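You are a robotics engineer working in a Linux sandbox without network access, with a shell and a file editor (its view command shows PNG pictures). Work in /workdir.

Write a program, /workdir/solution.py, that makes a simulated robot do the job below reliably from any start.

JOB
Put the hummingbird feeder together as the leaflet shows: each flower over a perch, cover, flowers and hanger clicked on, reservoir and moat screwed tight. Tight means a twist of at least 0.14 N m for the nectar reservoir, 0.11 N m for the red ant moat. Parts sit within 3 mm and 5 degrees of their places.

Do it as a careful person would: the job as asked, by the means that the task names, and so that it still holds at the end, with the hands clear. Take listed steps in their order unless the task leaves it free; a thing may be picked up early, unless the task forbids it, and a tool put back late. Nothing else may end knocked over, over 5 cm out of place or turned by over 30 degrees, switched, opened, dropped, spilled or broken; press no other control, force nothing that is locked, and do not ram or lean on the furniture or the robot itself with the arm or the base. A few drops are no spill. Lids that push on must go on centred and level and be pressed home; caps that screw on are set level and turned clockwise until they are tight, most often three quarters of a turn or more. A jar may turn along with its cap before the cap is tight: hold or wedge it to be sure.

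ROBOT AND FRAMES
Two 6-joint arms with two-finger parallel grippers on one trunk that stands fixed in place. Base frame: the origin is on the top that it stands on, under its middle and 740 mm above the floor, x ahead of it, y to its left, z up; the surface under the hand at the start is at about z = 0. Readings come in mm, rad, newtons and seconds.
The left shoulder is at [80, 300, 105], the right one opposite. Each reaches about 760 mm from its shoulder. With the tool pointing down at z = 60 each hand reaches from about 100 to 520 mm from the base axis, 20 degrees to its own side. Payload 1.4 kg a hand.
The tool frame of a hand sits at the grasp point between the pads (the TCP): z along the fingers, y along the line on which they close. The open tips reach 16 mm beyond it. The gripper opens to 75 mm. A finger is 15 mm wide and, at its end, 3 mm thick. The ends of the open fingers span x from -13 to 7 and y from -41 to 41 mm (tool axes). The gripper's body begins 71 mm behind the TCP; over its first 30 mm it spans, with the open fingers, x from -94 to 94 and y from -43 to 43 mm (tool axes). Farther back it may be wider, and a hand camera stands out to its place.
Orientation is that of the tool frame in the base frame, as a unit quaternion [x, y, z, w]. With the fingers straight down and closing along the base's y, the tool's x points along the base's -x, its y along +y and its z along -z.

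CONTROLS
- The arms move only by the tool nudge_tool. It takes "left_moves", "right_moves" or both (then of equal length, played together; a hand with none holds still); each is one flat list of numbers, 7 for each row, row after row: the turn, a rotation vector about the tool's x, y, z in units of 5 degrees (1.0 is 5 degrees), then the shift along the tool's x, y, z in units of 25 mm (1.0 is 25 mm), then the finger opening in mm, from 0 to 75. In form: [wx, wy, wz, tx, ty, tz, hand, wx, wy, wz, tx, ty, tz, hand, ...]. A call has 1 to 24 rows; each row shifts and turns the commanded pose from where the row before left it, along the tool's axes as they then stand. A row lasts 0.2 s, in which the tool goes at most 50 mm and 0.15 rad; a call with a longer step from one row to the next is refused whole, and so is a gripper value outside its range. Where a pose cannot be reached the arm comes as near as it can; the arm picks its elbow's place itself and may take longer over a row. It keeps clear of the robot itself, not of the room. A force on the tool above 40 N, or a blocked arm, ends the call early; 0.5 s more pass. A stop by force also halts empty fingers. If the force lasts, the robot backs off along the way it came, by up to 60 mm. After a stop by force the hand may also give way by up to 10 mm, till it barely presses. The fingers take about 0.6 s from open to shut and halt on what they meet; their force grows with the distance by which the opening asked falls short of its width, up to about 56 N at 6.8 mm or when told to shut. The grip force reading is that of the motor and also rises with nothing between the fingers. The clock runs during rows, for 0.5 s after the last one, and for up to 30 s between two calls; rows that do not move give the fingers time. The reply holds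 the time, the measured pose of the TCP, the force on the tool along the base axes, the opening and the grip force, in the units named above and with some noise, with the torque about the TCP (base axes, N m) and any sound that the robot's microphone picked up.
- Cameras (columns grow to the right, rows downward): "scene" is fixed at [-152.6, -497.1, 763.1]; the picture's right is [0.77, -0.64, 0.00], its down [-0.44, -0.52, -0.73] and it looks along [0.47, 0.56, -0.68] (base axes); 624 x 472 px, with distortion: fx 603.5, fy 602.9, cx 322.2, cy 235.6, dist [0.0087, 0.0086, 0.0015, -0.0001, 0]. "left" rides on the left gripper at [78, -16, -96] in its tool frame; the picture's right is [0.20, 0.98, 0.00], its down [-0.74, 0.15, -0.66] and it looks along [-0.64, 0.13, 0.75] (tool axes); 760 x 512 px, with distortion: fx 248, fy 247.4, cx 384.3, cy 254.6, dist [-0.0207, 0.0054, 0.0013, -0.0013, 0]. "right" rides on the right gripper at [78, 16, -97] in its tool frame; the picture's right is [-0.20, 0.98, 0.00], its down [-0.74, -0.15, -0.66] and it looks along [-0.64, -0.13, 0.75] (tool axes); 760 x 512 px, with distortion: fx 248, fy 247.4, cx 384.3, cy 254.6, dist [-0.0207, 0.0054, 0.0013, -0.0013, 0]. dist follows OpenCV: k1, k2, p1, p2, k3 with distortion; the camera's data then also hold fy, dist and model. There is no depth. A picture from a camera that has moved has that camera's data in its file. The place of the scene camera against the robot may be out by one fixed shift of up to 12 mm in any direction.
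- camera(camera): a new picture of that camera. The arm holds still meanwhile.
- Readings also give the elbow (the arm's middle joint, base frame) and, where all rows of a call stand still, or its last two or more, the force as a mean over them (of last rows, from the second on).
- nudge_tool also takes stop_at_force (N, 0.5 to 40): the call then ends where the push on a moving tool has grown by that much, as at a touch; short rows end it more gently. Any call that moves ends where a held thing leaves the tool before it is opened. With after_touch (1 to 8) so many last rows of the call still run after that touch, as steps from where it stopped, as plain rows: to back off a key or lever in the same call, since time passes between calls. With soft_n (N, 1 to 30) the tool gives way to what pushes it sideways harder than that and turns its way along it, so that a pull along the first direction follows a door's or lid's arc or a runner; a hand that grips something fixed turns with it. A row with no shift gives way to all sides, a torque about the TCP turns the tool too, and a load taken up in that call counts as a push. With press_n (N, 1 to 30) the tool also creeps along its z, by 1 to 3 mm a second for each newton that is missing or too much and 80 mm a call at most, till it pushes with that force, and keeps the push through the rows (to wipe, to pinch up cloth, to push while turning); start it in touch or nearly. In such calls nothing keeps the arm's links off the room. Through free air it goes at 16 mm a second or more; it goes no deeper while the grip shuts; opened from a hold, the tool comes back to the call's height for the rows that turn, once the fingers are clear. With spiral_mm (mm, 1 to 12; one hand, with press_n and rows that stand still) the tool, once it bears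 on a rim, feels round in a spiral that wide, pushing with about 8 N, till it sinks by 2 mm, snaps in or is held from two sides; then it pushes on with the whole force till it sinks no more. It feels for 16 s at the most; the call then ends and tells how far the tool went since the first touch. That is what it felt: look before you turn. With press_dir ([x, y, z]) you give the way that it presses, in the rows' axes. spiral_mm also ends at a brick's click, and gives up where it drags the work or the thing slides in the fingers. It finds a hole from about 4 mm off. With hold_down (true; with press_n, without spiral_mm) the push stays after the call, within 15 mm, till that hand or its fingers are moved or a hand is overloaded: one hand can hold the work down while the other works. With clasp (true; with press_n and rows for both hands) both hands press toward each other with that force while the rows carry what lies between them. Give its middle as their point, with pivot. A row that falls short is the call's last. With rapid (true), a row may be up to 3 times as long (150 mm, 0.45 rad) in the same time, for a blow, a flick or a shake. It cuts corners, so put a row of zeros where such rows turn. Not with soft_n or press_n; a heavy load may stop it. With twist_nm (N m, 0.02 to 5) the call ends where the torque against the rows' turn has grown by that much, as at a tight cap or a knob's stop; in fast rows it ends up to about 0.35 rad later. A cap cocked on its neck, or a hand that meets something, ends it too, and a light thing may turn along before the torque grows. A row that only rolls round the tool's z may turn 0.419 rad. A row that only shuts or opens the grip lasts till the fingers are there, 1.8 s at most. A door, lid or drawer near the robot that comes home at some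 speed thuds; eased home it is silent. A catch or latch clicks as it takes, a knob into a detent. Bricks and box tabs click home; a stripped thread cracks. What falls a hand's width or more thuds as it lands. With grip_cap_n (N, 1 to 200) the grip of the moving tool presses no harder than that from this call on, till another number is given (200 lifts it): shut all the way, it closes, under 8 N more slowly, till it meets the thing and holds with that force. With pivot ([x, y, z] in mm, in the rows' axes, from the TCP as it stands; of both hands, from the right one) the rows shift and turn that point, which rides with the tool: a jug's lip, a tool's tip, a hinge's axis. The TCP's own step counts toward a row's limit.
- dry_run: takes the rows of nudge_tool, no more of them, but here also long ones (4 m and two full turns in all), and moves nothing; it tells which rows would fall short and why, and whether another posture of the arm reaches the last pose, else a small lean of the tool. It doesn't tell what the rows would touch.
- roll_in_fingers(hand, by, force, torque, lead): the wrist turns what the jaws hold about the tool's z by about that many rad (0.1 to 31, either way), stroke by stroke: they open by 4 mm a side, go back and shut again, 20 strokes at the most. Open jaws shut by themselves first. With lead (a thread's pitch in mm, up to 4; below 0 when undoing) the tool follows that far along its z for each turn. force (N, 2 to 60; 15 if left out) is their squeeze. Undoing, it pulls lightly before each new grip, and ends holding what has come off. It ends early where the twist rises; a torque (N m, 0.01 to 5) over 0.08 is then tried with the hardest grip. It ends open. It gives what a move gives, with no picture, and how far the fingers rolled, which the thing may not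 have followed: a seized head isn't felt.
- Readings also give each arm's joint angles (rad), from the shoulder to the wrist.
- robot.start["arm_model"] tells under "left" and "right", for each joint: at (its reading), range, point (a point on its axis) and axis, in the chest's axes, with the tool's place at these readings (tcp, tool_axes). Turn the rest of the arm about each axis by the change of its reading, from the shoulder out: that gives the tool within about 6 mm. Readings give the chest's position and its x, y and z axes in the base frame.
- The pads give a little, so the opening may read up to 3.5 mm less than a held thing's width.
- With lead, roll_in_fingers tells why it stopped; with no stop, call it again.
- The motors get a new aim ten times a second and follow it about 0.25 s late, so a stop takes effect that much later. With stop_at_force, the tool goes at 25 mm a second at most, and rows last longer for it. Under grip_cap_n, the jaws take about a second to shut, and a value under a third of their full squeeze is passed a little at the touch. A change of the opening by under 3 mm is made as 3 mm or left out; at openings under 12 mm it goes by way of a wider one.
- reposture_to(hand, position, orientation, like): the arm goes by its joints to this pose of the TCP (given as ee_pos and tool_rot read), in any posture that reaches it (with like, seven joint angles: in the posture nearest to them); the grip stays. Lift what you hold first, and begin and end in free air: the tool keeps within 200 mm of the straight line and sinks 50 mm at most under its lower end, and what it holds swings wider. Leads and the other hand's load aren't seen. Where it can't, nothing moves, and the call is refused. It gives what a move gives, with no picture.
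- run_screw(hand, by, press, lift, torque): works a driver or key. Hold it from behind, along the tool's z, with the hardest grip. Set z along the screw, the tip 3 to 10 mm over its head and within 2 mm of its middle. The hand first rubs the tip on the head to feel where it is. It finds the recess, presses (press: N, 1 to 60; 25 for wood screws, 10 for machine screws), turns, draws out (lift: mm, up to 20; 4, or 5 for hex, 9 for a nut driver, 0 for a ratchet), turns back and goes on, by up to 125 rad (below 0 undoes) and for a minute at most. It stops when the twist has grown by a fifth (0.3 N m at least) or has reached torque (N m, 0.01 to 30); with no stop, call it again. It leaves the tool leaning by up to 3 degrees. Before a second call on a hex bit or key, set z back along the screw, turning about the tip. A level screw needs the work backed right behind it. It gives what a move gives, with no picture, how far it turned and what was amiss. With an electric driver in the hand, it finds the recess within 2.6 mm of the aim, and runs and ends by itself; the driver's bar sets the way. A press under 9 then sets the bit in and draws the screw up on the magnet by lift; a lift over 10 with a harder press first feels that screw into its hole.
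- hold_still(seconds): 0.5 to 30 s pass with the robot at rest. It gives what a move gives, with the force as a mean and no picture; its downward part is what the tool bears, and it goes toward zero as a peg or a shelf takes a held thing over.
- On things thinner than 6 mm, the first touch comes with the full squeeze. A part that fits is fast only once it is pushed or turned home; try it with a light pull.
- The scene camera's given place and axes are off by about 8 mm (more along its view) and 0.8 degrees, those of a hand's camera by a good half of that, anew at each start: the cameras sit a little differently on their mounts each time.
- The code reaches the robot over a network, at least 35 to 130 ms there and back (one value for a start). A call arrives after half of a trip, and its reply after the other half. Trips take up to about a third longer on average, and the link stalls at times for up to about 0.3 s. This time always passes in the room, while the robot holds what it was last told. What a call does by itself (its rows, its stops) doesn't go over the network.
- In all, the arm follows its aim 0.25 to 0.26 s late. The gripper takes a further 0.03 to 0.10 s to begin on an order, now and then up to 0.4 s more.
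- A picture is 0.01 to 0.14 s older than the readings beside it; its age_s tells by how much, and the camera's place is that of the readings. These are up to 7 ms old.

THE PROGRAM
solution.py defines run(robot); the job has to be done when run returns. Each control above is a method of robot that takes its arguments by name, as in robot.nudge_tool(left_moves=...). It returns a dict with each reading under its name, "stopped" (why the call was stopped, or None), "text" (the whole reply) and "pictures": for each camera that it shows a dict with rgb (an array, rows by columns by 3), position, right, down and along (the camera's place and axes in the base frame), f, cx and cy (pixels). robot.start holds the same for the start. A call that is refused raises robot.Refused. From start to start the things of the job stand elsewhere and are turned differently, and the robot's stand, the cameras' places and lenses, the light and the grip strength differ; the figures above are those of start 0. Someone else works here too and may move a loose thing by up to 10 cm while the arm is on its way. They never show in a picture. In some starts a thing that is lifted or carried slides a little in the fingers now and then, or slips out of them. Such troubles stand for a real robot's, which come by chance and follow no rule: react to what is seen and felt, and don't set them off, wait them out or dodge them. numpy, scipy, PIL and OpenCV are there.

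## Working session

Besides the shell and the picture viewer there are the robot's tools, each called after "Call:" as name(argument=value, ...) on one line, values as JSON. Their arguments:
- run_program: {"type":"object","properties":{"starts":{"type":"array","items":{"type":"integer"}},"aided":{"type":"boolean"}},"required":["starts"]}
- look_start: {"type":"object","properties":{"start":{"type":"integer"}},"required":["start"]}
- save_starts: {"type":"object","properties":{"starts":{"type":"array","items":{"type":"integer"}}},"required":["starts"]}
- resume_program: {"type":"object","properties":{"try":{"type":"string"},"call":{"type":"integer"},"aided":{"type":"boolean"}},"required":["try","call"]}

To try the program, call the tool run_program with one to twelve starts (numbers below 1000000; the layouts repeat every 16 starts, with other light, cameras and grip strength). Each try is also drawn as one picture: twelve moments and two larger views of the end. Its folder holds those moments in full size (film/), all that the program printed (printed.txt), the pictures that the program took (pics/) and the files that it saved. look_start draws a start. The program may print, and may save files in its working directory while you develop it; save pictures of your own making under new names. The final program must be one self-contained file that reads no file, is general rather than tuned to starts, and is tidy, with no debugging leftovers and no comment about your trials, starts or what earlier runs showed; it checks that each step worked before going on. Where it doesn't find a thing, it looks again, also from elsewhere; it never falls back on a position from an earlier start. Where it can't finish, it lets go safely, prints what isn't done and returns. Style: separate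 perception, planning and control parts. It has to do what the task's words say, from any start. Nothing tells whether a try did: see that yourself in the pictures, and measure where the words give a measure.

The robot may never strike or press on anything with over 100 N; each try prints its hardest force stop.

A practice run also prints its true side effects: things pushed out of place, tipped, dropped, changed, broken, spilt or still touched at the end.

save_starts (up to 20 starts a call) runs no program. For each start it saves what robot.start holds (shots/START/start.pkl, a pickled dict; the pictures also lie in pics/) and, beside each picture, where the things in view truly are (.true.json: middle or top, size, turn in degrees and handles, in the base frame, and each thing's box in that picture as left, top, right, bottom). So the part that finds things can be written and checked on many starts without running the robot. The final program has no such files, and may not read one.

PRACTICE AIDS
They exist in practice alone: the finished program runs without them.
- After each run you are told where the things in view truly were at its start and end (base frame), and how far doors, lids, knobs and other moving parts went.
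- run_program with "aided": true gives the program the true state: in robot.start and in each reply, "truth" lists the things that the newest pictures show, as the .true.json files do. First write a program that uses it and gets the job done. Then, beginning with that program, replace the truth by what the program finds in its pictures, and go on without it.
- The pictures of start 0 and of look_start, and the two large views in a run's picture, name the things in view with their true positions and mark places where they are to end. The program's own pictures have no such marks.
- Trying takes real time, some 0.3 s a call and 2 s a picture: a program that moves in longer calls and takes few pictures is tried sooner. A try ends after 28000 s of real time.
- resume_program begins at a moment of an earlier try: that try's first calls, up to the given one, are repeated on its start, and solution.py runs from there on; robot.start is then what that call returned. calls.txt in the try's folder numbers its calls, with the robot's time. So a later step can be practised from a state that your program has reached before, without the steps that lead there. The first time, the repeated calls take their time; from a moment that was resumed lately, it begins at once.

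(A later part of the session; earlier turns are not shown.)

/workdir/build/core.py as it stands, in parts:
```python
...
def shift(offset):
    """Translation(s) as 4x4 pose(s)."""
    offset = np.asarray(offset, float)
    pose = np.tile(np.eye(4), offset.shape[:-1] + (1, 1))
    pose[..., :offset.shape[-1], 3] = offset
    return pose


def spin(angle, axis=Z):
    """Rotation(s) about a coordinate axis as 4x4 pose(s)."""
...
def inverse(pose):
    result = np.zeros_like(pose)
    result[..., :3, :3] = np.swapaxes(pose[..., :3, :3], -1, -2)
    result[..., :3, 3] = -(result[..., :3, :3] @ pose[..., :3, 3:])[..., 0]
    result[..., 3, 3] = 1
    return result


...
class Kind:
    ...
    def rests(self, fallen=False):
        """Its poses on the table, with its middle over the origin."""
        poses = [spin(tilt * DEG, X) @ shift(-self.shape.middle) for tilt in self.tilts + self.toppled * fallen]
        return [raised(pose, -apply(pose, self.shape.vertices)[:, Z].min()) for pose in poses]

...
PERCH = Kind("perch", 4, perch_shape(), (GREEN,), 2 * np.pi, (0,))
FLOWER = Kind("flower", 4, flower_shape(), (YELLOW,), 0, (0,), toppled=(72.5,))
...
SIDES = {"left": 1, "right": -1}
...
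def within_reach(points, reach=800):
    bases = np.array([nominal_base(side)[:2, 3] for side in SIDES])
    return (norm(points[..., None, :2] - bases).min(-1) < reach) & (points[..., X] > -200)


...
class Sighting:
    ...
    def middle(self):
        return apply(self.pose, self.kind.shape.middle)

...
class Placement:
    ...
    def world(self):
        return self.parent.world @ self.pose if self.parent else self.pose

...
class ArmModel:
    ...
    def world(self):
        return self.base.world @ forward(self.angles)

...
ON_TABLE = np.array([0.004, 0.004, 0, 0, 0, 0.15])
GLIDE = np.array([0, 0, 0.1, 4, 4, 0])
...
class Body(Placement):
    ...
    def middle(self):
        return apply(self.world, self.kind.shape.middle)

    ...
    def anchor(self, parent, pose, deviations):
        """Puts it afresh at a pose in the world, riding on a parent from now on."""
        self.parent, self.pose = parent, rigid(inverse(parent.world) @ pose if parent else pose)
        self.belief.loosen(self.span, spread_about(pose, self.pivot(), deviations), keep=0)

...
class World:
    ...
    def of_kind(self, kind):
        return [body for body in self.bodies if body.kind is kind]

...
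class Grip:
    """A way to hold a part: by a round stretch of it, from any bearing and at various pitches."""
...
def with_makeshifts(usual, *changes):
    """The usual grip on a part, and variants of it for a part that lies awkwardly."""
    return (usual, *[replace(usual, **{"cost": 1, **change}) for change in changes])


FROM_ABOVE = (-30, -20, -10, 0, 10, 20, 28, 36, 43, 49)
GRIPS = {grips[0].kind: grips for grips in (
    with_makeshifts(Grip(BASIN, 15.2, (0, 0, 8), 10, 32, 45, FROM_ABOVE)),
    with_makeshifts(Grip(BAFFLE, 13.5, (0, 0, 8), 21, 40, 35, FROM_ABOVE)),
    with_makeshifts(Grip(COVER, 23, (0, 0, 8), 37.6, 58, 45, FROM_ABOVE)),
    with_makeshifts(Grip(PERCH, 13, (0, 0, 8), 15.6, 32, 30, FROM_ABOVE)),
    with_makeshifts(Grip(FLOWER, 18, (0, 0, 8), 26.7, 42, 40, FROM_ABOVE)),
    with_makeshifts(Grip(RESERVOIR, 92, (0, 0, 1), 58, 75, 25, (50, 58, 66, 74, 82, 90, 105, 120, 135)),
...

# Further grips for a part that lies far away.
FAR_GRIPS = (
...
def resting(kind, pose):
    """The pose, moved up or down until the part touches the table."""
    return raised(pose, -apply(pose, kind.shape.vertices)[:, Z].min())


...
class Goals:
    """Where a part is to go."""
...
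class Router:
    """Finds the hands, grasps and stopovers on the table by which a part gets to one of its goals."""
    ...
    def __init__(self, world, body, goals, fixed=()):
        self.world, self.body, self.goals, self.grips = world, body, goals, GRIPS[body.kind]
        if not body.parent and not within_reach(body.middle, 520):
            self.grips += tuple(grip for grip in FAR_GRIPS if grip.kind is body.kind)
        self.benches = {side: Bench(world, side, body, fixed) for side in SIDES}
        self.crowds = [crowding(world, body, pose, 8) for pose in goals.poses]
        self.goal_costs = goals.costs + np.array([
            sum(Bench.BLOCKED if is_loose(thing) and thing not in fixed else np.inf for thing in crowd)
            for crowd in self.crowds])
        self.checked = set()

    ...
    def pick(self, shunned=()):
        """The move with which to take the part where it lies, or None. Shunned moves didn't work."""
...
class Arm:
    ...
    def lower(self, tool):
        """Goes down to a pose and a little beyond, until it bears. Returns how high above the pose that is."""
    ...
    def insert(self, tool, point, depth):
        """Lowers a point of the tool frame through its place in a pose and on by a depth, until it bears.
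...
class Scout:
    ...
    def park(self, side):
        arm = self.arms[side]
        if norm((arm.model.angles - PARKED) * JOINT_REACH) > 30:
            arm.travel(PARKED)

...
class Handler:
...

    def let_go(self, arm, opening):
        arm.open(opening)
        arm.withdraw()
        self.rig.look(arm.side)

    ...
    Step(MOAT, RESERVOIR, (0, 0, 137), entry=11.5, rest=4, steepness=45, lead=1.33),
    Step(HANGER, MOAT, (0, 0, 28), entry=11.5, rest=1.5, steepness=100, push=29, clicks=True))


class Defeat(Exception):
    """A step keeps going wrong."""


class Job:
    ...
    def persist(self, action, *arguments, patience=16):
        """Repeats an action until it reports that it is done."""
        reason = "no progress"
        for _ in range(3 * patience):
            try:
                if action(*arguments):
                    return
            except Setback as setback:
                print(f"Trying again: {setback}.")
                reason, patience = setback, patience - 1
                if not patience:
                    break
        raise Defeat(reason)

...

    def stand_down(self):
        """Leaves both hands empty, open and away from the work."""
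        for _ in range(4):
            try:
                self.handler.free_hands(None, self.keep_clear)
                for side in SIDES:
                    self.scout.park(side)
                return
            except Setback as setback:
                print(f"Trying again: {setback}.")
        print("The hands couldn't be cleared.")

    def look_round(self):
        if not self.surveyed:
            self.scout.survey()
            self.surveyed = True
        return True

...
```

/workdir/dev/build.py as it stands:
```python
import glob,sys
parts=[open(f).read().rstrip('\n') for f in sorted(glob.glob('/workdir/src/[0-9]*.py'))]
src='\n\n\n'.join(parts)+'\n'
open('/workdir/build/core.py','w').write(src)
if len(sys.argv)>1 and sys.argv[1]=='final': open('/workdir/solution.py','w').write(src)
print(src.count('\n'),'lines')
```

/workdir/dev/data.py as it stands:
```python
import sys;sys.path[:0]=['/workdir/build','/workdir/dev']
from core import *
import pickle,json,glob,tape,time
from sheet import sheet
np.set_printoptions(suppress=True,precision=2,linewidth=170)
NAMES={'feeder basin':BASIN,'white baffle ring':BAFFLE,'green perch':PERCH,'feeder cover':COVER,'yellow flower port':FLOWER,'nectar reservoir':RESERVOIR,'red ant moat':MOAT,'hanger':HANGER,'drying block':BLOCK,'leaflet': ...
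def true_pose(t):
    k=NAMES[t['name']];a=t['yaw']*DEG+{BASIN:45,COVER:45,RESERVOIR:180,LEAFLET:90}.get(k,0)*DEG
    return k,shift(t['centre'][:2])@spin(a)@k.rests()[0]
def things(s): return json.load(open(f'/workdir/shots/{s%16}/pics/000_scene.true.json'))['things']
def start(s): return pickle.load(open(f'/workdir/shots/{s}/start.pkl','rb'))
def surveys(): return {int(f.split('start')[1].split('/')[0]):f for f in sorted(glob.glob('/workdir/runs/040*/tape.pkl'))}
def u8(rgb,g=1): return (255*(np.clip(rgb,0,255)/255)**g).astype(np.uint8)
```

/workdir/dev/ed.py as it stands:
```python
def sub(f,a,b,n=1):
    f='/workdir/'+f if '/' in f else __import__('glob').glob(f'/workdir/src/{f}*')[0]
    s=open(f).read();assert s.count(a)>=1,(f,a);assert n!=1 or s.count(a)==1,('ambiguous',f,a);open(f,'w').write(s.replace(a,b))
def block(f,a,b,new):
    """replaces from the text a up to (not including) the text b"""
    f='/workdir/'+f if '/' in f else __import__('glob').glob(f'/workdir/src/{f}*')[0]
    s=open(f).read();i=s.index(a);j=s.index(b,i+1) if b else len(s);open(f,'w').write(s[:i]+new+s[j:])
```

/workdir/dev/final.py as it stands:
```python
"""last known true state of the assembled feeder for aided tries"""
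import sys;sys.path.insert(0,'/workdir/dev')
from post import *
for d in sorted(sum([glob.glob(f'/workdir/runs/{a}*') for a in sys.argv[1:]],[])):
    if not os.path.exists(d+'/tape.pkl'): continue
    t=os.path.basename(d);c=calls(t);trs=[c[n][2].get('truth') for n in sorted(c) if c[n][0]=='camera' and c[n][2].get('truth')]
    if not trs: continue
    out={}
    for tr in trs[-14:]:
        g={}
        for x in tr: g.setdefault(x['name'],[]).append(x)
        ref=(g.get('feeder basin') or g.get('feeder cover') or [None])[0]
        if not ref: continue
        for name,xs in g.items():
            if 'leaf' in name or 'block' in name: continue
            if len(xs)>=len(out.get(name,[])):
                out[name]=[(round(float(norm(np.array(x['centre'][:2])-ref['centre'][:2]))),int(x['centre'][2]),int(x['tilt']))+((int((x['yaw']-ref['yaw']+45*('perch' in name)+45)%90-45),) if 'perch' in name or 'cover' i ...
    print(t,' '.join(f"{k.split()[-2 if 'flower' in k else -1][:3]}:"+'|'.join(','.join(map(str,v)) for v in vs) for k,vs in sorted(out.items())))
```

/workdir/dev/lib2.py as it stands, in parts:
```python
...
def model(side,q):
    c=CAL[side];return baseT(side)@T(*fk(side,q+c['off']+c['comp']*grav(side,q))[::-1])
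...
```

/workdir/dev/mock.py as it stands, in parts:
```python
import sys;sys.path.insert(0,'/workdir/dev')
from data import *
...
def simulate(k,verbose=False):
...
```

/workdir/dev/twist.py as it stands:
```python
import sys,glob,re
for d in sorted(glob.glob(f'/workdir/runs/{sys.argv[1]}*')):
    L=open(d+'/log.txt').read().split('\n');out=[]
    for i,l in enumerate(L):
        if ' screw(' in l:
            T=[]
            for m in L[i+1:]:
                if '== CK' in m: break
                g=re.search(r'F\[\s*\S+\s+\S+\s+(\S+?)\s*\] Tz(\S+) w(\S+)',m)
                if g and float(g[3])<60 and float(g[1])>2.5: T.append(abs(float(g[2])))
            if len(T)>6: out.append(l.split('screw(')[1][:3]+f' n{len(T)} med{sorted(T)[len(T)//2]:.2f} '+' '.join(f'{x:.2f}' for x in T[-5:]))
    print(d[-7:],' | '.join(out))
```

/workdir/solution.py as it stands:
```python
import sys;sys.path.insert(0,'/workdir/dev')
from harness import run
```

```bash
cd /workdir; python3 - <<'E'
import sys;sys.path.insert(0,'/workdir/dev')
from ed import *
sub('65','''FROM_ABOVE = (-30, -20, -10, 0, 10, 20, 28, 36, 43, 49)
''','''FROM_ABOVE = (-30, -20, -10, 0, 10, 20, 28, 36, 43, 49)
FROM_BEYOND = dict(pitches=(-37, -33, -28, -23), point=(0, 0, 11))  # for a part that lies close to the arm's base
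''')
sub('65','with_makeshifts(Grip(PERCH, 13, (0, 0, 8), 15.6, 32, 30, FROM_ABOVE)),','with_makeshifts(Grip(PERCH, 13, (0, 0, 8), 15.6, 32, 30, FROM_ABOVE), dict(FROM_BEYOND, height=15)),')
sub('65','with_makeshifts(Grip(FLOWER, 18, (0, 0, 8), 26.7, 42, 40, FROM_ABOVE)),','with_makeshifts(Grip(FLOWER, 18, (0, 0, 8), 26.7, 42, 40, FROM_ABOVE), FROM_BEYOND),')
sub('80','''            except Setback as setback:
                print(f"Trying again: {setback}.")
                reason, patience''','''            except MISHAPS as setback:
                print(f"Trying again: {setback}.")
                reason, patience''')
sub('80','''class Defeat(Exception):
''','''MISHAPS = (Setback, ArithmeticError, LookupError, ValueError)  # odd pictures or readings can upset the numerics


class Defeat(Exception):
''')
sub('80','''push=29, clicks=True))


MISHAPS''','''push=29, clicks=True))
MISHAPS''')
block('80','    def stand_down(self):','    def look_round','''    def stand_down(self):
        """Leaves both hands empty, open and away from the work."""
        for clear_hands in [partial(self.handler.free_hands, None, self.keep_clear)] * 3 + [self.handler.release] * 3:
            try:
                clear_hands()
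                for side in SIDES:
                    self.scout.park(side)
                return
            except MISHAPS as setback:
                print(f"Trying again: {setback}.")
        print("The hands couldn't be cleared.")

''')
sub('80','''    def let_go(self, arm, opening):''','''    def release(self):
        """Lowers what a hand still holds until it bears on something, and lets it go there."""
        for arm in self.arms.values():
            body = arm.held
            if body:
                pose = resting(body.kind, body.world)
                arm.lower(pose @ inverse(body.pose))
                body.anchor(None, body.world, ON_TABLE + GLIDE)
            if arm.opening == 0:
                self.let_go(arm, min(arm.model.width + 20, 75))

    def let_go(self, arm, opening):''')
E
python3 dev/build.py; awk 'length>120' build/core.py; (python3 dev/mock.py 5,12,15,11 > /tmp/m1.txt 2>&1 &) ; python3 dev/mock.py 1,3,9,14; sleep 20; cat /tmp/m1.txt
```

```text
3087 lines
L1 71s calls 550 pics 134 sim 1248s worst (np.float64(9.8), 413, 'right') site [290.  25.] {'travel': 46, 'pick': 17, 'place': 2}
   bas:L0 vL0 baf:L20 >L20 cov:L0 >L0 per:R10 >R10 per:R0 vR0 per:L10 >L10 per:L10 vL10 per:L0 >L0 per:L20 vL20 STOW flo:L0 vL0 per:R0 >R0 flo:L0 >L0 flo:L0 >L0 flo:R0 >R0 flo:L30 >L30 res:R21 vR15 res:R40 >R50 topL20 moa:R28 >R28 topL32 han:L33 >L68 topL28
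L3 90s calls 538 pics 130 sim 1231s worst (np.float64(8.4), 508, 'left') site [280. -15.] {'travel': 64, 'pick': 17, 'place': 3}
   bas:R0 vR0 baf:R10 >R10 cov:L0 >L0 per:R20 >R20 per:L30 >L30 per:R0 vR0 per:R0 >R0 per:L20 vL20 per:L0 >L0 flo:R0 >R0 flo:R10 >R10 flo:R20 >R20 flo:R30 >R30 res:R15 vR0 res:R32 >R58 topR20 moa:R43 >R43 topR32 han:R15 vR15 han:L33 >L68 topL28
L9 84s calls 337 pics 171 sim 774s worst (np.float64(17.8), 124, 'right') site [305.  70.] {'travel': 36, 'pick': 8, 'place': 0}
   bas:L0 vL0 baf:L10 >L10 cov:L10 >L10 per:R10 >R10 per:L0 >L0 per:R20 >R20 STOW flo:L0 vL0 per:R36 >R36 flo:L0 >L0 flo:L0 >L0 flo:L20 >L20
   ! 16 Trying again: no flower in sight.
   ! 1 Giving up: no flower in sight. Not done: flower, reservoir, moat, hanger.
L14 89s calls 576 pics 143 sim 1306s worst (np.float64(7.2), 163, 'right') site [285. -15.] {'travel': 56, 'pick': 24, 'place': 3}
   bas:R0 vR0 baf:R0 >R0 cov:L10 >L10 per:R20 >R20 per:L10 vL10 per:L0 >L0 per:R20 vR20 per:R0 >R0 per:R20 vR20 STOW han:R25 vR25 per:L10 >L10 flo:R0 >R0 flo:R30 >R30 flo:R43 vR43 flo:R0 >R0 flo:R49 vR49 flo:L0 >L0 res:R21 >R75 topR20 moa:R53 vR53 moa:R28 >R28 topR32 han:R33 >R68 topR28
L5 63s calls 249 pics 151 sim 587s worst (np.float64(15.3), 27, 'left') site [290. -10.] {'travel': 22, 'pick': 5, 'place': 0}
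   bas:L0 vL0 baf:L0 >L0 cov:L10 >L10 per:L20 >L20 per:L20 >L20 per:R30 vR30 per:R0 >R0
   ! 16 Trying again: no perch in sight.
   ! 1 Giving up: no perch in sight. Not done: perch, flower, reservoir, moat, hanger.
L12 77s calls 498 pics 121 sim 1147s worst (np.float64(6.7), 454, 'right') site [315. -10.] {'travel': 58, 'pick': 12, 'place': 1}
   bas:R0 vR0 baf:R0 >R0 cov:L0 >L0 per:R10 >R10 per:L20 >L20 per:R20 >R20 per:R30 vR30 per:L10 >L10 flo:R0 >R0 flo:R10 >R10 flo:R10 >R10 flo:R20 >R20 res:R0 >R90 STOW han:R17 vR17 topR20 moa:R43 >R43 topR42 han:R25 >R76 topR28
L15 90s calls 550 pics 134 sim 1260s worst (np.float64(10.5), 400, 'right') site [280.  60.] {'travel': 61, 'pick': 20, 'place': 3}
   bas:L0 vL0 baf:L10 >L10 cov:L0 >L0 per:R36 >R36 per:R10 vR10 per:L0 >L0 per:L20 vL20 per:R0 >R0 per:L30 vL30 STOW flo:L0 vL0 per:L10 >L10 flo:L0 >L0 flo:L0 >L0 flo:L0 >L0 flo:R10 >R10 res:L40 >L50 topL15 moa:R36 >R36 topL24 han:L14 vL14 han:R33 >R68 topL28
L11 78s calls 530 pics 132 sim 1208s worst (np.float64(8.8), 528, 'right') site [310.  10.] {'travel': 54, 'pick': 17, 'place': 1}
   bas:L0 vL0 baf:L0 >L0 cov:L0 >L0 per:R10 >R10 per:R0 >R0 per:R10 >R10 per:R43 vR43 STOW flo:R0 vR0 per:L0 >L0 flo:R0 >R0 flo:R0 >R0 flo:R28 >R28 flo:R62 vR62 flo:L0 >L0 res:R17 >R82 topL20 moa:R53 vR53 moa:R28 >R28 topL32 han:R33 >R68 topR28
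```

```bash
cd /workdir; cat > /tmp/h.py <<'E'
import sys;sys.path.insert(0,'/workdir/dev')
import mock
from mock import *
L=mock.layout
def lay(k):
    T=L(k);out=[];i=0
    for kind,P in T:
        if kind is FLOWER: P=shift(P[:2,3])@spin(i*1.6+.3)@FLOWER.rests(True)[1];i+=1
        out.append((kind,P))
    return out
mock.layout=lay
simulate(int(sys.argv[1]))
E
python3 /tmp/h.py 0 & python3 /tmp/h.py 2; wait
```

```text
L2 57s calls 283 pics 81 sim 628s worst (np.float64(13.5), 134, 'right') site [285.  60.] {'travel': 35, 'pick': 17, 'place': 1}
   STOW cov:L0 vL0 bas:R0 vR0 baf:R10 >R10 cov:L0 >L0 per:L10 >L10 per:L0 >L0 per:R20 vR20 per:R10 >R10 per:R20 vR20 per:R10 >R10 flo:L43 >L30 flo:R23 vR49 flo:L0 >L0 flo:R43 >R30
   ! 16 Trying again: no way to move the flower.
   ! 1 Giving up: no way to move the flower. Not done: flower, reservoir, moat, hanger.
L0 97s calls 572 pics 138 sim 1330s worst (np.float64(8.5), 435, 'right') site [270.  10.] {'travel': 68, 'pick': 21, 'place': 2}
   STOW res:Rnan vR0 bas:L0 vL0 baf:L20 >L20 cov:L0 >L0 per:L0 >L0 per:R28 >R28 per:L30 vL30 per:L10 >L10 per:R36 vR36 per:R0 >R0 flo:L43 >L30 flo:L24 vL49 flo:R0 >R0 STOW res:L35 vL32 flo:R23 vR49 flo:L0 >L0 flo:R43 >R30 res:L40 >L50 topL20 moa:R28 >R28 topL28 han:R17 >R84 topR28/workdir/dev/mock.py:60: RuntimeWarning: invalid value encountered in arccos
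  tilt=lambda m:f'{m.side[0].upper()}{np.arccos(-m.tool[2,2])/DEG:.0f}'
```

```bash
cd /workdir; python3 - <<'E'
import sys;sys.path.insert(0,'/workdir/dev')
from ed import *
sub('65','if not body.parent and not within_reach(body.middle, 520):','if not body.parent and (body.kind in world.fallen or not within_reach(body.middle, 520)):')
sub('65','# Further grips for a part that lies far away.','# Further grips for a part that lies far away, or has toppled.')
E
python3 dev/build.py; sed -i 's/^simulate/WI=World.__init__\ndef wi(w,s): WI(w,s);w.fallen.add(FLOWER)\nWorld.__init__=wi\nsimulate/' /tmp/h.py; python3 /tmp/h.py 2 2>&1 | tail -4; cat dev/limit.json; cat solution.py; cp build/core.py dev/versions/057.py
```

```text
3087 lines
L2 53s calls 283 pics 81 sim 628s worst (np.float64(13.5), 134, 'right') site [285.  60.] {'travel': 33, 'pick': 17, 'place': 1}
   STOW cov:L0 vL0 bas:R0 vR0 baf:R10 >R10 cov:L0 >L0 per:L10 >L10 per:L0 >L0 per:R20 vR20 per:R10 >R10 per:R20 vR20 per:R10 >R10 flo:L43 >L30 flo:R23 vR49 flo:L0 >L0 flo:R43 >R30
   ! 16 Trying again: no way to move the flower.
   ! 1 Giving up: no way to move the flower. Not done: flower, reservoir, moat, hanger.
{"setbacks":8}
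import sys;sys.path.insert(0,'/workdir/dev')
from harness import run
```

```bash
cd /workdir; cat > /tmp/h2.py <<'E'
import sys;sys.path.insert(0,'/workdir/dev')
from grasps16 import *
np.set_printoptions(precision=1,suppress=True,linewidth=200)
w=world(2);w.fallen.add(FLOWER)
print([b.middle.round() for b in w.of_kind(FLOWER)])
b=w.of_kind(FLOWER)[0]
for x in w.bodies[:]:
    if x is not b and x.kind is not LEAFLET: w.bodies.remove(x)
for place in ((250,200),(350,0),(400,-300),(480,100),(300,500)):
    row=[]
    for yaw in range(0,360,30):
        b.pose=shift(place)@spin(yaw*DEG)@FLOWER.rests(True)[1]
        m=Router(w,b,Goals(shift([[300,50,33]]),0,25,30*DEG)).pick()
        row.append('-' if m is None else round(m.cost,1))
    print(place,*row)
E
python3 /tmp/h2.py
```

```text
[array([159., -83.,  11.]), array([ 274., -363.,   11.]), array([ 253., -100.,   11.]), array([ 176., -308.,   11.])]
(250, 200) 0.5 1.4 2.5 2.4 2.2 2.3 3.6 7.8 10.6 5.1 2.7 0.6
(350, 0) 0.5 0.5 4.3 7.0 4.3 0.5 0.5 0.5 0.5 0.5 0.5 0.5
(400, -300) 0.8 2.6 6.9 7.4 7.1 2.6 0.8 0.5 0.5 1.6 0.6 0.5
(480, 100) 0.8 9.6 - - 7.7 5.0 0.5 0.5 0.5 0.5 0.5 0.5
(300, 500) 8.7 9.3 10.4 13.5 18.7 21.7 19.6 18.6 14.2 11.6 9.9 9.5
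```

Call:
run_program(starts=[59,56,75,69,67,76,79,78,65,73], aided=true)

```text
start 59: the program ran to its end; ended at 1648 s after 743 calls; force stops 0; side effects: none; picture: runs/057_start59/film.png
truly, at the start (base frame, mm): feeder basin middle [369.0, 10.0, 13.0], turned -28.0 degrees; white baffle ring middle [136.0, -48.0, 9.0], turned -1.0 degrees; green perch middle [292.0, -274.0, 10.0], turned -11.0 degrees; green perch middle [195.0, 101.0, 10.0], turned 140.0 degrees; green perch middle [651.0, -447.0, 10.0], turned -18.0 degrees; green perch middle [397.0, -372.0, 10.0], turned -35.0 degrees; feeder cover middle [310.0, 235.0, 15.0], turned -127.0 degrees; yellow flower port middle [238.0, -95.0, 11.0], turned 41.0 degrees; yellow flower port middle [400.0, -250.0, 11.0], turned -39.0 degrees; yellow flower port middle [760.0, -203.0, 11.0], turned -137.0 degrees; yellow flower port middle [558.0, -518.0, 11.0], turned -69.0 degrees; nectar reservoir middle [541.0, -329.0, 29.0], turned -169.0 degrees; red ant moat middle [731.0, -283.0, 20.0], turned 36.0 degrees; hanger middle [416.0, -154.0, 8.0], turned -40.0 degrees; drying block middle [608.0, -170.0, 13.0], turned -45.0 degrees; leaflet middle [631.0, 87.0, 133.0], turned -46.0 degrees
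truly, at the end (base frame, mm): feeder basin middle [319.0, 60.0, 13.0], turned 84.0 degrees; green perch middle [243.0, -2.0, 14.0], turned -141.0 degrees; green perch middle [394.0, 122.0, 14.0], turned 39.0 degrees; green perch middle [257.0, 135.0, 14.0], turned 129.0 degrees; green perch middle [380.0, -16.0, 14.0], turned -51.0 degrees; feeder cover middle [319.0, 60.0, 34.0], turned 175.0 degrees; yellow flower port middle [281.0, 29.0, 42.0], turned 80.0 degrees; yellow flower port middle [356.0, 91.0, 42.0], turned 42.0 degrees; yellow flower port middle [350.0, 22.0, 41.0], turned -110.0 degrees; nectar reservoir middle [319.0, 60.0, 107.0], turned -176.0 degrees; red ant moat middle [319.0, 60.0, 189.0], turned 49.0 degrees; drying block middle [608.0, -170.0, 13.0], turned -45.0 degrees; leaflet middle [631.0, 87.0, 133.0], turned -46.0 degrees
[356] the fingers missed the flower. [740] The feeder is put together. 
calls 743 pics 154 clock 1648 real 1835 cpu 234

start 56: the program ran to its end; ended at 1503 s after 697 calls; force stops 0; side effects: none; picture: runs/057_start56/film.png
truly, at the start (base frame, mm): feeder basin middle [261.0, 261.0, 13.0], turned -114.0 degrees; white baffle ring middle [382.0, 425.0, 9.0], turned 151.0 degrees; green perch middle [536.0, 602.0, 10.0], turned 76.0 degrees; green perch middle [422.0, 607.0, 10.0], turned 164.0 degrees; green perch middle [273.0, -1.0, 10.0], turned -37.0 degrees; green perch middle [403.0, 291.0, 10.0], turned 40.0 degrees; feeder cover middle [124.0, 636.0, 15.0], turned 14.0 degrees; yellow flower port middle [375.0, -170.0, 11.0], turned 170.0 degrees; yellow flower port middle [236.0, 130.0, 11.0], turned -98.0 degrees; yellow flower port middle [183.0, -93.0, 11.0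], turned -161.0 degrees; yellow flower port middle [529.0, 4.0, 11.0], turned 170.0 degrees; nectar reservoir middle [389.0, 70.0, 29.0], turned 168.0 degrees; red ant moat middle [608.0, 7.0, 20.0], turned -57.0 degrees; hanger middle [486.0, 296.0, 8.0], turned 125.0 degrees; drying block middle [478.0, 126.0, 13.0], turned -80.0 degrees; leaflet middle [664.0, 270.0, 133.0], turned -90.0 degrees
truly, at the end (base frame, mm): feeder basin middle [315.0, 23.0, 13.0], turned -113.0 degrees; white baffle ring middle [315.0, 23.0, 13.0], turned 38.0 degrees; green perch middle [225.0, -14.0, 14.0], turned -158.0 degrees; green perch middle [406.0, 60.0, 14.0], turned 22.0 degrees; green perch middle [352.0, -67.0, 14.0], turned -68.0 degrees; green perch middle [278.0, 114.0, 14.0], turned 112.0 degrees; feeder cover middle [315.0, 23.0, 34.0], turned -113.0 degrees; yellow flower port middle [360.0, 42.0, 41.0], turned 103.0 degrees; yellow flower port middle [334.0, -22.0, 41.0], turned -52.0 degrees; yellow flower port middle [270.0, 5.0, 41.0], turned 22.0 degrees; yellow flower port middle [296.0, 69.0, 41.0], turned -33.0 degrees; nectar reservoir middle [315.0, 23.0, 107.0], turned 16.0 degrees; red ant moat middle [315.0, 23.0, 189.0], turned -138.0 degrees; hanger middle [315.0, 23.0, 229.0], turned 102.0 degrees; drying block middle [478.0, 126.0, 13.0], turned -80.0 degrees; leaflet middle [664.0, 270.0, 133.0], turned -90.0 degrees
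[694] The feeder is put together. 
calls 697 pics 138 clock 1503 real 1723 cpu 185

start 75: the program ran to its end; ended at 1620 s after 749 calls; force stops 0; side effects: none; picture: runs/057_start75/film.png
truly, at the start (base frame, mm): feeder basin middle [369.0, 10.0, 13.0], turned -28.0 degrees; white baffle ring middle [136.0, -48.0, 9.0], turned -1.0 degrees; green perch middle [292.0, -274.0, 10.0], turned -11.0 degrees; green perch middle [195.0, 101.0, 10.0], turned 140.0 degrees; green perch middle [651.0, -447.0, 10.0], turned -18.0 degrees; green perch middle [397.0, -372.0, 10.0], turned -35.0 degrees; feeder cover middle [310.0, 235.0, 15.0], turned -127.0 degrees; yellow flower port middle [238.0, -95.0, 11.0], turned 41.0 degrees; yellow flower port middle [400.0, -250.0, 11.0], turned -39.0 degrees; yellow flower port middle [760.0, -203.0, 11.0], turned -137.0 degrees; yellow flower port middle [558.0, -518.0, 11.0], turned -69.0 degrees; nectar reservoir middle [541.0, -329.0, 29.0], turned -169.0 degrees; red ant moat middle [731.0, -283.0, 20.0], turned 36.0 degrees; hanger middle [416.0, -154.0, 8.0], turned -40.0 degrees; drying block middle [608.0, -170.0, 13.0], turned -45.0 degrees; leaflet middle [631.0, 87.0, 133.0], turned -46.0 degrees
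truly, at the end (base frame, mm): feeder basin middle [327.0, 44.0, 13.0], turned -172.0 degrees; white baffle ring middle [327.0, 44.0, 13.0], turned 55.0 degrees; green perch middle [268.0, -33.0, 14.0], turned -127.0 degrees; green perch middle [387.0, 122.0, 14.0], turned 53.0 degrees; green perch middle [405.0, -15.0, 14.0], turned -37.0 degrees; green perch middle [250.0, 104.0, 14.0], turned 143.0 degrees; feeder cover middle [327.0, 44.0, 34.0], turned -172.0 degrees; yellow flower port middle [357.0, 83.0, 41.0], turned -113.0 degrees; yellow flower port middle [298.0, 5.0, 41.0], turned -4.0 degrees; yellow flower port middle [366.0, 15.0, 41.0], turned 132.0 degrees; yellow flower port middle [288.0, 74.0, 41.0], turned -20.0 degrees; nectar reservoir middle [327.0, 44.0, 107.0], turned -179.0 degrees; red ant moat middle [327.0, 44.0, 189.0], turned 51.0 degrees; hanger middle [327.0, 44.0, 229.0], turned 82.0 degrees; drying block middle [608.0, -170.0, 13.0], turned -45.0 degrees; leaflet middle [631.0, 87.0, 133.0], turned -46.0 degrees
[746] The feeder is put together. 
calls 749 pics 148 clock 1620 real 1766 cpu 197

start 69: the program ran to its end; ended at 1420 s after 670 calls; force stops 0; side effects: none; picture: runs/057_start69/film.png
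truly, at the start (base frame, mm): feeder basin middle [332.0, -14.0, 13.0], turned -94.0 degrees; white baffle ring middle [307.0, 214.0, 9.0], turned 155.0 degrees; green perch middle [495.0, 65.0, 10.0], turned 79.0 degrees; green perch middle [344.0, 437.0, 10.0], turned -78.0 degrees; green perch middle [142.0, -243.0, 10.0], turned -77.0 degrees; green perch middle [259.0, -201.0, 10.0], turned 31.0 degrees; feeder cover middle [497.0, 467.0, 15.0], turned -127.0 degrees; yellow flower port middle [387.0, -356.0, 11.0], turned 127.0 degrees; yellow flower port middle [276.0, -307.0, 11.0], turned -122.0 degrees; yellow flower port middle [497.0, -362.0, 11.0], turned 151.0 degrees; nectar reservoir middle [452.0, -119.0, 28.0], turned -85.0 degrees; red ant moat middle [584.0, -359.0, 20.0], turned -84.0 degrees; hanger middle [128.0, -62.0, 8.0], turned -92.0 degrees; drying block middle [460.0, -200.0, 13.0], turned -90.0 degrees; leaflet middle [662.0, -18.0, 133.0], turned -91.0 degrees
truly, at the end (base frame, mm): feeder basin middle [308.0, 15.0, 13.0], turned -168.0 degrees; green perch middle [390.0, -38.0, 14.0], turned -33.0 degrees; green perch middle [226.0, 68.0, 14.0], turned 147.0 degrees; green perch middle [361.0, 97.0, 14.0], turned 57.0 degrees; green perch middle [255.0, -67.0, 14.0], turned -123.0 degrees; feeder cover middle [308.0, 15.0, 34.0], turned 102.0 degrees; yellow flower port middle [281.0, -26.0, 42.0], turned 172.0 degrees; yellow flower port middle [335.0, 57.0, 42.0], turned -80.0 degrees; yellow flower port middle [267.0, 42.0, 41.0], turned 127.0 degrees; yellow flower port middle [349.0, -11.0, 41.0], turned 113.0 degrees; nectar reservoir middle [308.0, 15.0, 107.0], turned 170.0 degrees; red ant moat middle [308.0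, 15.0, 189.0], turned -81.0 degrees; hanger middle [308.0, 15.0, 229.0], turned 96.0 degrees; drying block middle [460.0, -200.0, 13.0], turned -90.0 degrees
[198] the perch isn't where it was. [349] the reservoir lies otherwise than was thought. [669] The feeder is put together. 
calls 670 pics 132 clock 1420 real 1608 cpu 185

start 67: the program ran to its end; ended at 1519 s after 746 calls; force stops 0; side effects: none; picture: runs/057_start67/film.png
truly, at the start (base frame, mm): feeder basin middle [263.0, -73.0, 13.0], turned 61.0 degrees; white baffle ring middle [501.0, -208.0, 9.0], turned 172.0 degrees; green perch middle [224.0, 364.0, 10.0], turned 14.0 degrees; green perch middle [179.0, 188.0, 10.0], turned 50.0 degrees; green perch middle [401.0, -391.0, 10.0], turned 128.0 degrees; green perch middle [309.0, -529.0, 10.0], turned 42.0 degrees; feeder cover middle [407.0, 154.0, 15.0], turned 107.0 degrees; yellow flower port middle [255.0, -304.0, 11.0], turned 51.0 degrees; yellow flower port middle [177.0, -404.0, 11.0], turned 18.0 degrees; yellow flower port middle [314.0, -251.0, 11.0], turned 108.0 degrees; yellow flower port middle [481.0, -19.0, 11.0], turned -14.0 degrees; nectar reservoir middle [489.0, -365.0, 29.0], turned 84.0 degrees; red ant moat middle [623.0, -413.0, 20.0], turned 161.0 degrees; hanger middle [460.0, -89.0, 8.0], turned 117.0 degrees; drying block middle [460.0, -300.0, 13.0], turned -90.0 degrees; leaflet middle [664.0, -130.0, 133.0], turned -90.0 degrees
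truly, at the end (base frame, mm): feeder basin middle [272.0, -10.0, 13.0], turned 169.0 degrees; green perch middle [217.0, 71.0, 14.0], turned 124.0 degrees; green perch middle [327.0, -91.0, 14.0], turned -56.0 degrees; green perch middle [353.0, 45.0, 14.0], turned 34.0 degrees; green perch middle [191.0, -65.0, 14.0], turned -146.0 degrees; feeder cover middle [272.0, -10.0, 34.0], turned -11.0 degrees; yellow flower port middle [313.0, 17.0, 41.0], turned -51.0 degrees; yellow flower port middle [299.0, -51.0, 41.0], turned -132.0 degrees; yellow flower port middle [231.0, -37.0, 41.0], turned -22.0 degrees; yellow flower port middle [245.0, 30.0, 43.0], turned -58.0 degrees; nectar reservoir middle [272.0, -10.0, 107.0], turned 87.0 degrees; red ant moat middle [272.0, -10.0, 189.0], turned 128.0 degrees; hanger middle [272.0, -10.0, 229.0], turned 85.0 degrees; drying block middle [460.0, -300.0, 13.0], turned -91.0 degrees; leaflet middle [664.0, -130.0, 133.0], turned -90.0 degrees
[32] the basin slipped out of the fingers. [745] The feeder is put together. 
calls 746 pics 147 clock 1519 real 1700 cpu 168

start 76: the program ran to its end; ended at 1572 s after 714 calls; force stops 0; side effects: none; picture: runs/057_start76/film.png
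truly, at the start (base frame, mm): feeder basin middle [425.0, -122.0, 13.0], turned -86.0 degrees; white baffle ring middle [173.0, 80.0, 9.0], turned -18.0 degrees; green perch middle [182.0, -45.0, 10.0], turned 74.0 degrees; green perch middle [225.0, 292.0, 10.0], turned -60.0 degrees; green perch middle [142.0, -346.0, 10.0], turned -75.0 degrees; green perch middle [342.0, -545.0, 10.0], turned 38.0 degrees; feeder cover middle [403.0, 150.0, 15.0], turned -58.0 degrees; yellow flower port middle [299.0, -223.0, 11.0], turned -8.0 degrees; yellow flower port middle [272.0, -332.0, 11.0], turned -93.0 degrees; yellow flower port middle [241.0, -255.0, 11.0], turned -164.0 degrees; yellow flower port middle [208.0, -360.0, 11.0], turned -136.0 degrees; nectar reservoir middle [415.0, -357.0, 29.0], turned -115.0 degrees; red ant moat middle [601.0, -412.0, 20.0], turned 47.0 degrees; hanger middle [244.0, -150.0, 8.0], turned 7.0 degrees; drying block middle [394.0, -274.0, 13.0], turned -116.0 degrees; leaflet middle [664.0, -130.0, 133.0], turned -90.0 degrees
truly, at the end (base frame, mm): feeder basin middle [288.0, -14.0, 13.0], turned 143.0 degrees; green perch middle [302.0, -111.0, 14.0], turned -82.0 degrees; green perch middle [274.0, 83.0, 14.0], turned 98.0 degrees; green perch middle [385.0, 0.0, 14.0], turned 8.0 degrees; feeder cover middle [288.0, -14.0, 34.0], turned 143.0 degrees; yellow flower port middle [281.0, 35.0, 41.0], turned -164.0 degrees; yellow flower port middle [336.0, -7.0, 41.0], turned 52.0 degrees; yellow flower port middle [295.0, -62.0, 41.0], turned 17.0 degrees; nectar reservoir middle [288.0, -14.0, 107.0], turned 169.0 degrees; red ant moat middle [288.0, -14.0, 189.0], turned -14.0 degrees; hanger middle [288.0, -14.0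, 229.0], turned -18.0 degrees; drying block middle [394.0, -274.0, 13.0], turned -116.0 degrees; leaflet middle [664.0, -130.0, 133.0], turned -90.0 degrees
[164] the perch lies otherwise than was thought. [628] the fingers missed the hanger. [637] the fingers missed the hanger. [712] The feeder is put together. 
calls 714 pics 144 clock 1572 real 1723 cpu 194

start 79: the program ran to its end; ended at 1547 s after 725 calls; force stops 0; side effects: none; picture: runs/057_start79/film.png
truly, at the start (base frame, mm): feeder basin middle [267.0, 96.0, 13.0], turned -41.0 degrees; white baffle ring middle [407.0, 454.0, 9.0], turned 14.0 degrees; green perch middle [142.0, 341.0, 10.0], turned -167.0 degrees; green perch middle [212.0, 365.0, 10.0], turned -64.0 degrees; green perch middle [209.0, -238.0, 10.0], turned 158.0 degrees; green perch middle [476.0, -274.0, 10.0], turned -180.0 degrees; feeder cover middle [455.0, 310.0, 15.0], turned -96.0 degrees; yellow flower port middle [471.0, -192.0, 11.0], turned -86.0 degrees; yellow flower port middle [448.0, 193.0, 11.0], turned -119.0 degrees; yellow flower port middle [315.0, -58.0, 11.0], turned 120.0 degrees; yellow flower port middle [203.0, -53.0, 11.0], turned -64.0 degrees; nectar reservoir middle [259.0, -147.0, 29.0], turned 78.0 degrees; red ant moat middle [345.0, -352.0, 20.0], turned 105.0 degrees; hanger middle [238.0, 256.0, 8.0], turned -84.0 degrees; drying block middle [460.0, -100.0, 13.0], turned -90.0 degrees; leaflet middle [668.0, 62.0, 133.0], turned -90.0 degrees
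truly, at the end (base frame, mm): feeder basin middle [290.0, 66.0, 13.0], turned 69.0 degrees; green perch middle [250.0, 155.0, 14.0], turned 114.0 degrees; green perch middle [331.0, -23.0, 14.0], turned -66.0 degrees; green perch middle [379.0, 107.0, 14.0], turned 24.0 degrees; green perch middle [201.0, 26.0, 14.0], turned -156.0 degrees; feeder cover middle [290.0, 66.0, 34.0], turned 69.0 degrees; yellow flower port middle [246.0, 46.0, 41.0], turned -139.0 degrees; yellow flower port middle [310.0, 21.0, 41.0], turned 98.0 degrees; yellow flower port middle [335.0, 86.0, 42.0], turned 136.0 degrees; yellow flower port middle [270.0, 111.0, 41.0], turned 45.0 degrees; nectar reservoir middle [290.0, 66.0, 107.0], turned 93.0 degrees; red ant moat middle [290.0, 66.0, 189.0], turned 131.0 degrees; hanger middle [290.0, 66.0, 229.0], turned 106.0 degrees; drying block middle [460.0, -100.0, 13.0], turned -90.0 degrees
[131] the perch lies otherwise than was thought. [722] The feeder is put together. 
calls 725 pics 141 clock 1547 real 1703 cpu 219

start 78: the program ran to its end; ended at 1689 s after 802 calls; force stops 0; side effects: none; picture: runs/057_start78/film.png
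truly, at the start (base frame, mm): feeder basin middle [376.0, -42.0, 13.0], turned -1.0 degrees; white baffle ring middle [260.0, -197.0, 9.0], turned 39.0 degrees; green perch middle [-29.0, 109.0, 10.0], turned 82.0 degrees; green perch middle [47.0, -90.0, 10.0], turned 147.0 degrees; green perch middle [494.0, -397.0, 10.0], turned 95.0 degrees; green perch middle [314.0, -360.0, 10.0], turned 16.0 degrees; feeder cover middle [189.0, 161.0, 15.0], turned 88.0 degrees; yellow flower port middle [613.0, -383.0, 11.0], turned 22.0 degrees; yellow flower port middle [702.0, -351.0, 11.0], turned 72.0 degrees; yellow flower port middle [350.0, -235.0, 11.0], turned -177.0 degrees; yellow flower port middle [667.0, -245.0, 11.0], turned -138.0 degrees; nectar reservoir middle [368.0, -428.0, 29.0], turned 63.0 degrees; red ant moat middle [729.0, -177.0, 20.0], turned 24.0 degrees; hanger middle [198.0, -109.0, 8.0], turned -123.0 degrees; drying block middle [537.0, -170.0, 13.0], turned -45.0 degrees; leaflet middle [561.0, 95.0, 133.0], turned -45.0 degrees
truly, at the end (base frame, mm): feeder basin middle [276.0, -5.0, 13.0], turned 100.0 degrees; green perch middle [195.0, 50.0, 14.0], turned 145.0 degrees; green perch middle [356.0, -61.0, 14.0], turned -35.0 degrees; green perch middle [220.0, -86.0, 14.0], turned -125.0 degrees; green perch middle [331.0, 75.0, 14.0], turned 55.0 degrees; feeder cover middle [276.0, -5.0, 34.0], turned -80.0 degrees; yellow flower port middle [235.0, 23.0, 41.0], turned 2.0 degrees; yellow flower port middle [316.0, -33.0, 41.0], turned 54.0 degrees; yellow flower port middle [248.0, -46.0, 41.0], turned 166.0 degrees; yellow flower port middle [304.0, 35.0, 42.0], turned -89.0 degrees; nectar reservoir middle [276.0, -5.0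, 107.0], turned 62.0 degrees; red ant moat middle [276.0, -5.0, 189.0], turned -3.0 degrees; hanger middle [276.0, -6.0, 229.0], turned 84.0 degrees; drying block middle [537.0, -170.0, 13.0], turned -45.0 degrees; leaflet middle [561.0, 95.0, 133.0], turned -45.0 degrees
[329] the flower lies otherwise than was thought. [471] the reservoir slipped out of the fingers. [799] The feeder is put together. 
calls 802 pics 168 clock 1689 real 1813 cpu 221

start 65: the program ran to its end; ended at 1507 s after 698 calls; force stops 0; side effects: none; picture: runs/057_start65/film.png
truly, at the start (base frame, mm): feeder basin middle [371.0, 39.0, 13.0], turned 85.0 degrees; white baffle ring middle [202.0, 350.0, 9.0], turned 52.0 degrees; green perch middle [262.0, 474.0, 10.0], turned 130.0 degrees; green perch middle [197.0, 209.0, 10.0], turned -141.0 degrees; green perch middle [276.0, -252.0, 10.0], turned -179.0 degrees; feeder cover middle [357.0, 274.0, 15.0], turned 6.0 degrees; yellow flower port middle [423.0, 160.0, 11.0], turned -155.0 degrees; yellow flower port middle [115.0, -177.0, 11.0], turned 41.0 degrees; yellow flower port middle [471.0, -306.0, 11.0], turned 128.0 degrees; yellow flower port middle [231.0, 132.0, 11.0], turned 110.0 degrees; nectar reservoir middle [402.0, -343.0, 28.0], turned -103.0 degrees; red ant moat middle [481.0, -220.0, 20.0], turned -100.0 degrees; hanger middle [483.0, 250.0, 8.0], turned -97.0 degrees; drying block middle [460.0, -100.0, 13.0], turned -90.0 degrees; leaflet middle [664.0, 70.0, 133.0], turned -90.0 degrees
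truly, at the end (base frame, mm): feeder basin middle [308.0, 38.0, 13.0], turned -8.0 degrees; white baffle ring middle [308.0, 38.0, 13.0], turned -145.0 degrees; green perch middle [367.0, -40.0, 14.0], turned -53.0 degrees; green perch middle [386.0, 97.0, 14.0], turned 37.0 degrees; green perch middle [249.0, 116.0, 14.0], turned 127.0 degrees; green perch middle [230.0, -21.0, 14.0], turned -143.0 degrees; feeder cover middle [308.0, 38.0, 34.0], turned 82.0 degrees; yellow flower port middle [278.0, 77.0, 41.0], turned -86.0 degrees; yellow flower port middle [347.0, 68.0, 41.0], turned -138.0 degrees; yellow flower port middle [269.0, 9.0, 42.0], turned 100.0 degrees; yellow flower port middle [337.0, -1.0, 41.0], turned -120.0 degrees; nectar reservoir middle [308.0, 38.0, 107.0], turned -2.0 degrees; red ant moat middle [308.0, 38.0, 189.0], turned -44.0 degrees; hanger middle [308.0, 38.0, 229.0], turned -18.0 degrees; drying block middle [460.0, -100.0, 13.0], turned -90.0 degrees
[192] the fingers missed the perch. [696] The feeder is put together. 
calls 698 pics 141 clock 1507 real 1633 cpu 164

start 73: the program ran to its end; ended at 1600 s after 725 calls; force stops 0; side effects: none; picture: runs/057_start73/film.png
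truly, at the start (base frame, mm): feeder basin middle [350.0, 70.0, 13.0], turned -90.0 degrees; white baffle ring middle [348.0, 521.0, 9.0], turned 178.0 degrees; green perch middle [177.0, 113.0, 10.0], turned -166.0 degrees; green perch middle [496.0, 301.0, 10.0], turned -30.0 degrees; green perch middle [107.0, -53.0, 10.0], turned 43.0 degrees; green perch middle [379.0, -227.0, 10.0], turned -69.0 degrees; feeder cover middle [236.0, 318.0, 15.0], turned 58.0 degrees; yellow flower port middle [453.0, 176.0, 11.0], turned 81.0 degrees; yellow flower port middle [514.0, 107.0, 11.0], turned -37.0 degrees; yellow flower port middle [203.0, -1.0, 11.0], turned -108.0 degrees; nectar reservoir middle [321.0, -82.0, 29.0], turned 82.0 degrees; red ant moat middle [541.0, -280.0, 20.0], turned 37.0 degrees; hanger middle [620.0, 431.0, 8.0], turned 54.0 degrees; drying block middle [439.0, -98.0, 13.0], turned -87.0 degrees; leaflet middle [664.0, 70.0, 133.0], turned -90.0 degrees
truly, at the end (base frame, mm): feeder basin middle [288.0, 84.0, 13.0], turned 159.0 degrees; green perch middle [248.0, 173.0, 14.0], turned 114.0 degrees; green perch middle [328.0, -5.0, 14.0], turned -66.0 degrees; green perch middle [377.0, 124.0, 14.0], turned 24.0 degrees; feeder cover middle [288.0, 84.0, 34.0], turned 159.0 degrees; yellow flower port middle [268.0, 129.0, 42.0], turned 55.0 degrees; yellow flower port middle [333.0, 104.0, 41.0], turned 141.0 degrees; yellow flower port middle [308.0, 39.0, 41.0], turned -174.0 degrees; nectar reservoir middle [288.0, 84.0, 107.0], turned 78.0 degrees; red ant moat middle [288.0, 84.0, 189.0], turned 55.0 degrees; hanger middle [288.0, 84.0, 229.0], turned 95.0 degrees; drying block middle [439.0, -98.0, 13.0], turned -87.0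 degrees
[180] the perch lies otherwise than was thought. [633] the fingers missed the hanger. [723] The feeder is put together. 
calls 725 pics 150 clock 1600 real 1829 cpu 247
```

```bash
cd /workdir; python3 dev/final.py 057; python3 dev/twist.py 057 | cut -c1-200
```

```text
057_start56 bas:0,13,0 cov:0,34,0,0 per:97,14,3,0|98,14,3,0|97,14,3,0|98,14,3,0 han:0,229,0 res:0,107,0 moa:0,189,0 rin:0,13,0 flo:49,41,0|49,41,0|48,41,0|50,41,0
057_start59 bas:0,13,0 cov:0,34,0,1 per:98,14,3,0|97,14,3,0|97,14,3,0|97,14,3,0 han:1,229,0 res:0,107,0 moa:0,189,0 rin:1,13,0 flo:49,42,0|48,42,0|49,42,1|49,41,0
057_start65 bas:0,13,0 cov:0,34,0,0 per:98,14,3,0|98,14,3,0|98,14,3,0|98,14,3,0 han:0,229,0 res:0,107,0 moa:0,189,0 rin:0,13,0 flo:49,41,0|49,41,0|49,42,0|49,41,0
057_start67 bas:0,13,0 cov:0,34,0,0 per:98,14,3,0|98,14,3,0|98,14,3,0|98,14,3,0 han:0,229,0 res:0,107,0 moa:0,189,0 rin:0,13,0 flo:49,41,0|49,41,0|49,41,0|48,43,1
057_start69 bas:0,13,0 cov:0,34,0,0 per:98,14,3,0|98,14,3,0|98,14,3,0|98,14,3,0 han:0,229,0 res:0,107,0 moa:0,189,0 rin:0,13,0 flo:49,42,0|50,42,0|49,41,0|49,41,0
057_start73 bas:0,13,0 cov:0,34,0,0 per:98,14,3,0|98,14,3,0|98,14,3,0|98,14,3,0 han:0,229,0 res:0,107,0 moa:0,189,0 rin:1,13,0 flo:49,42,0|49,41,0|49,41,0|49,41,0
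057_start75 bas:0,13,0 cov:0,34,0,0 per:97,14,3,0|98,14,3,0|98,14,3,0|98,14,3,0 han:0,229,0 res:0,107,0 moa:0,189,0 rin:0,13,0 flo:49,41,0|49,41,0|49,41,0|49,41,0
057_start76 bas:0,13,0 cov:0,34,0,0 per:98,14,3,0|98,14,3,0|98,14,3,0|98,14,3,0 han:0,229,0 res:0,107,0 moa:0,189,0 rin:1,13,0 flo:49,41,0|49,41,0|49,41,0|49,41,0
057_start78 bas:0,13,0 cov:0,34,0,0 per:98,14,3,0|98,14,3,0|98,14,3,0|97,14,3,0 han:1,229,0 res:0,107,0 moa:0,189,0 rin:1,13,0 flo:50,41,0|49,41,0|50,41,0|49,42,0
057_start79 bas:0,13,0 cov:0,34,0,0 per:98,14,3,0|98,14,3,0|98,14,3,0|98,14,3,0 han:0,229,0 res:0,107,0 moa:0,189,0 rin:0,13,0 flo:48,41,0|49,41,0|49,42,0|49,41,0
start56 res n22 med0.07 0.08 0.02 0.15 0.29 0.42 | moa n32 med0.05 0.05 0.03 0.06 0.27 0.37
start59 res n27 med0.06 0.01 0.02 0.11 0.41 0.40 | moa n35 med0.05 0.09 0.01 0.02 0.27 0.44
start65 res n27 med0.06 0.09 0.03 0.19 0.40 0.43 | moa n36 med0.05 0.05 0.10 0.07 0.29 0.40
start67 res n29 med0.05 0.06 0.00 0.17 0.40 0.42 | moa n41 med0.05 0.05 0.10 0.06 0.03 0.46
start69 res n20 med0.07 0.06 0.04 0.10 0.32 0.49 | moa n33 med0.05 0.05 0.07 0.05 0.27 0.41
start73 res n23 med0.07 0.08 0.07 0.12 0.30 0.41 | moa n35 med0.05 0.08 0.17 0.02 0.23 0.39
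start75 res n17 med0.06 0.00 0.06 0.07 0.04 0.43 | moa n41 med0.05 0.06 0.06 0.04 0.30 0.54
start76 res n25 med0.07 0.05 0.07 0.15 0.38 0.41 | moa n35 med0.05 0.02 0.07 0.16 0.33 0.42
start78 res n26 med0.07 0.11 0.06 0.16 0.38 0.39 | moa n35 med0.05 0.06 0.06 0.09 0.24 0.36
start79 res n27 med0.06 0.06 0.02 0.18 0.37 0.40 | moa n31 med0.06 0.03 0.11 0.02 0.39 0.39
```

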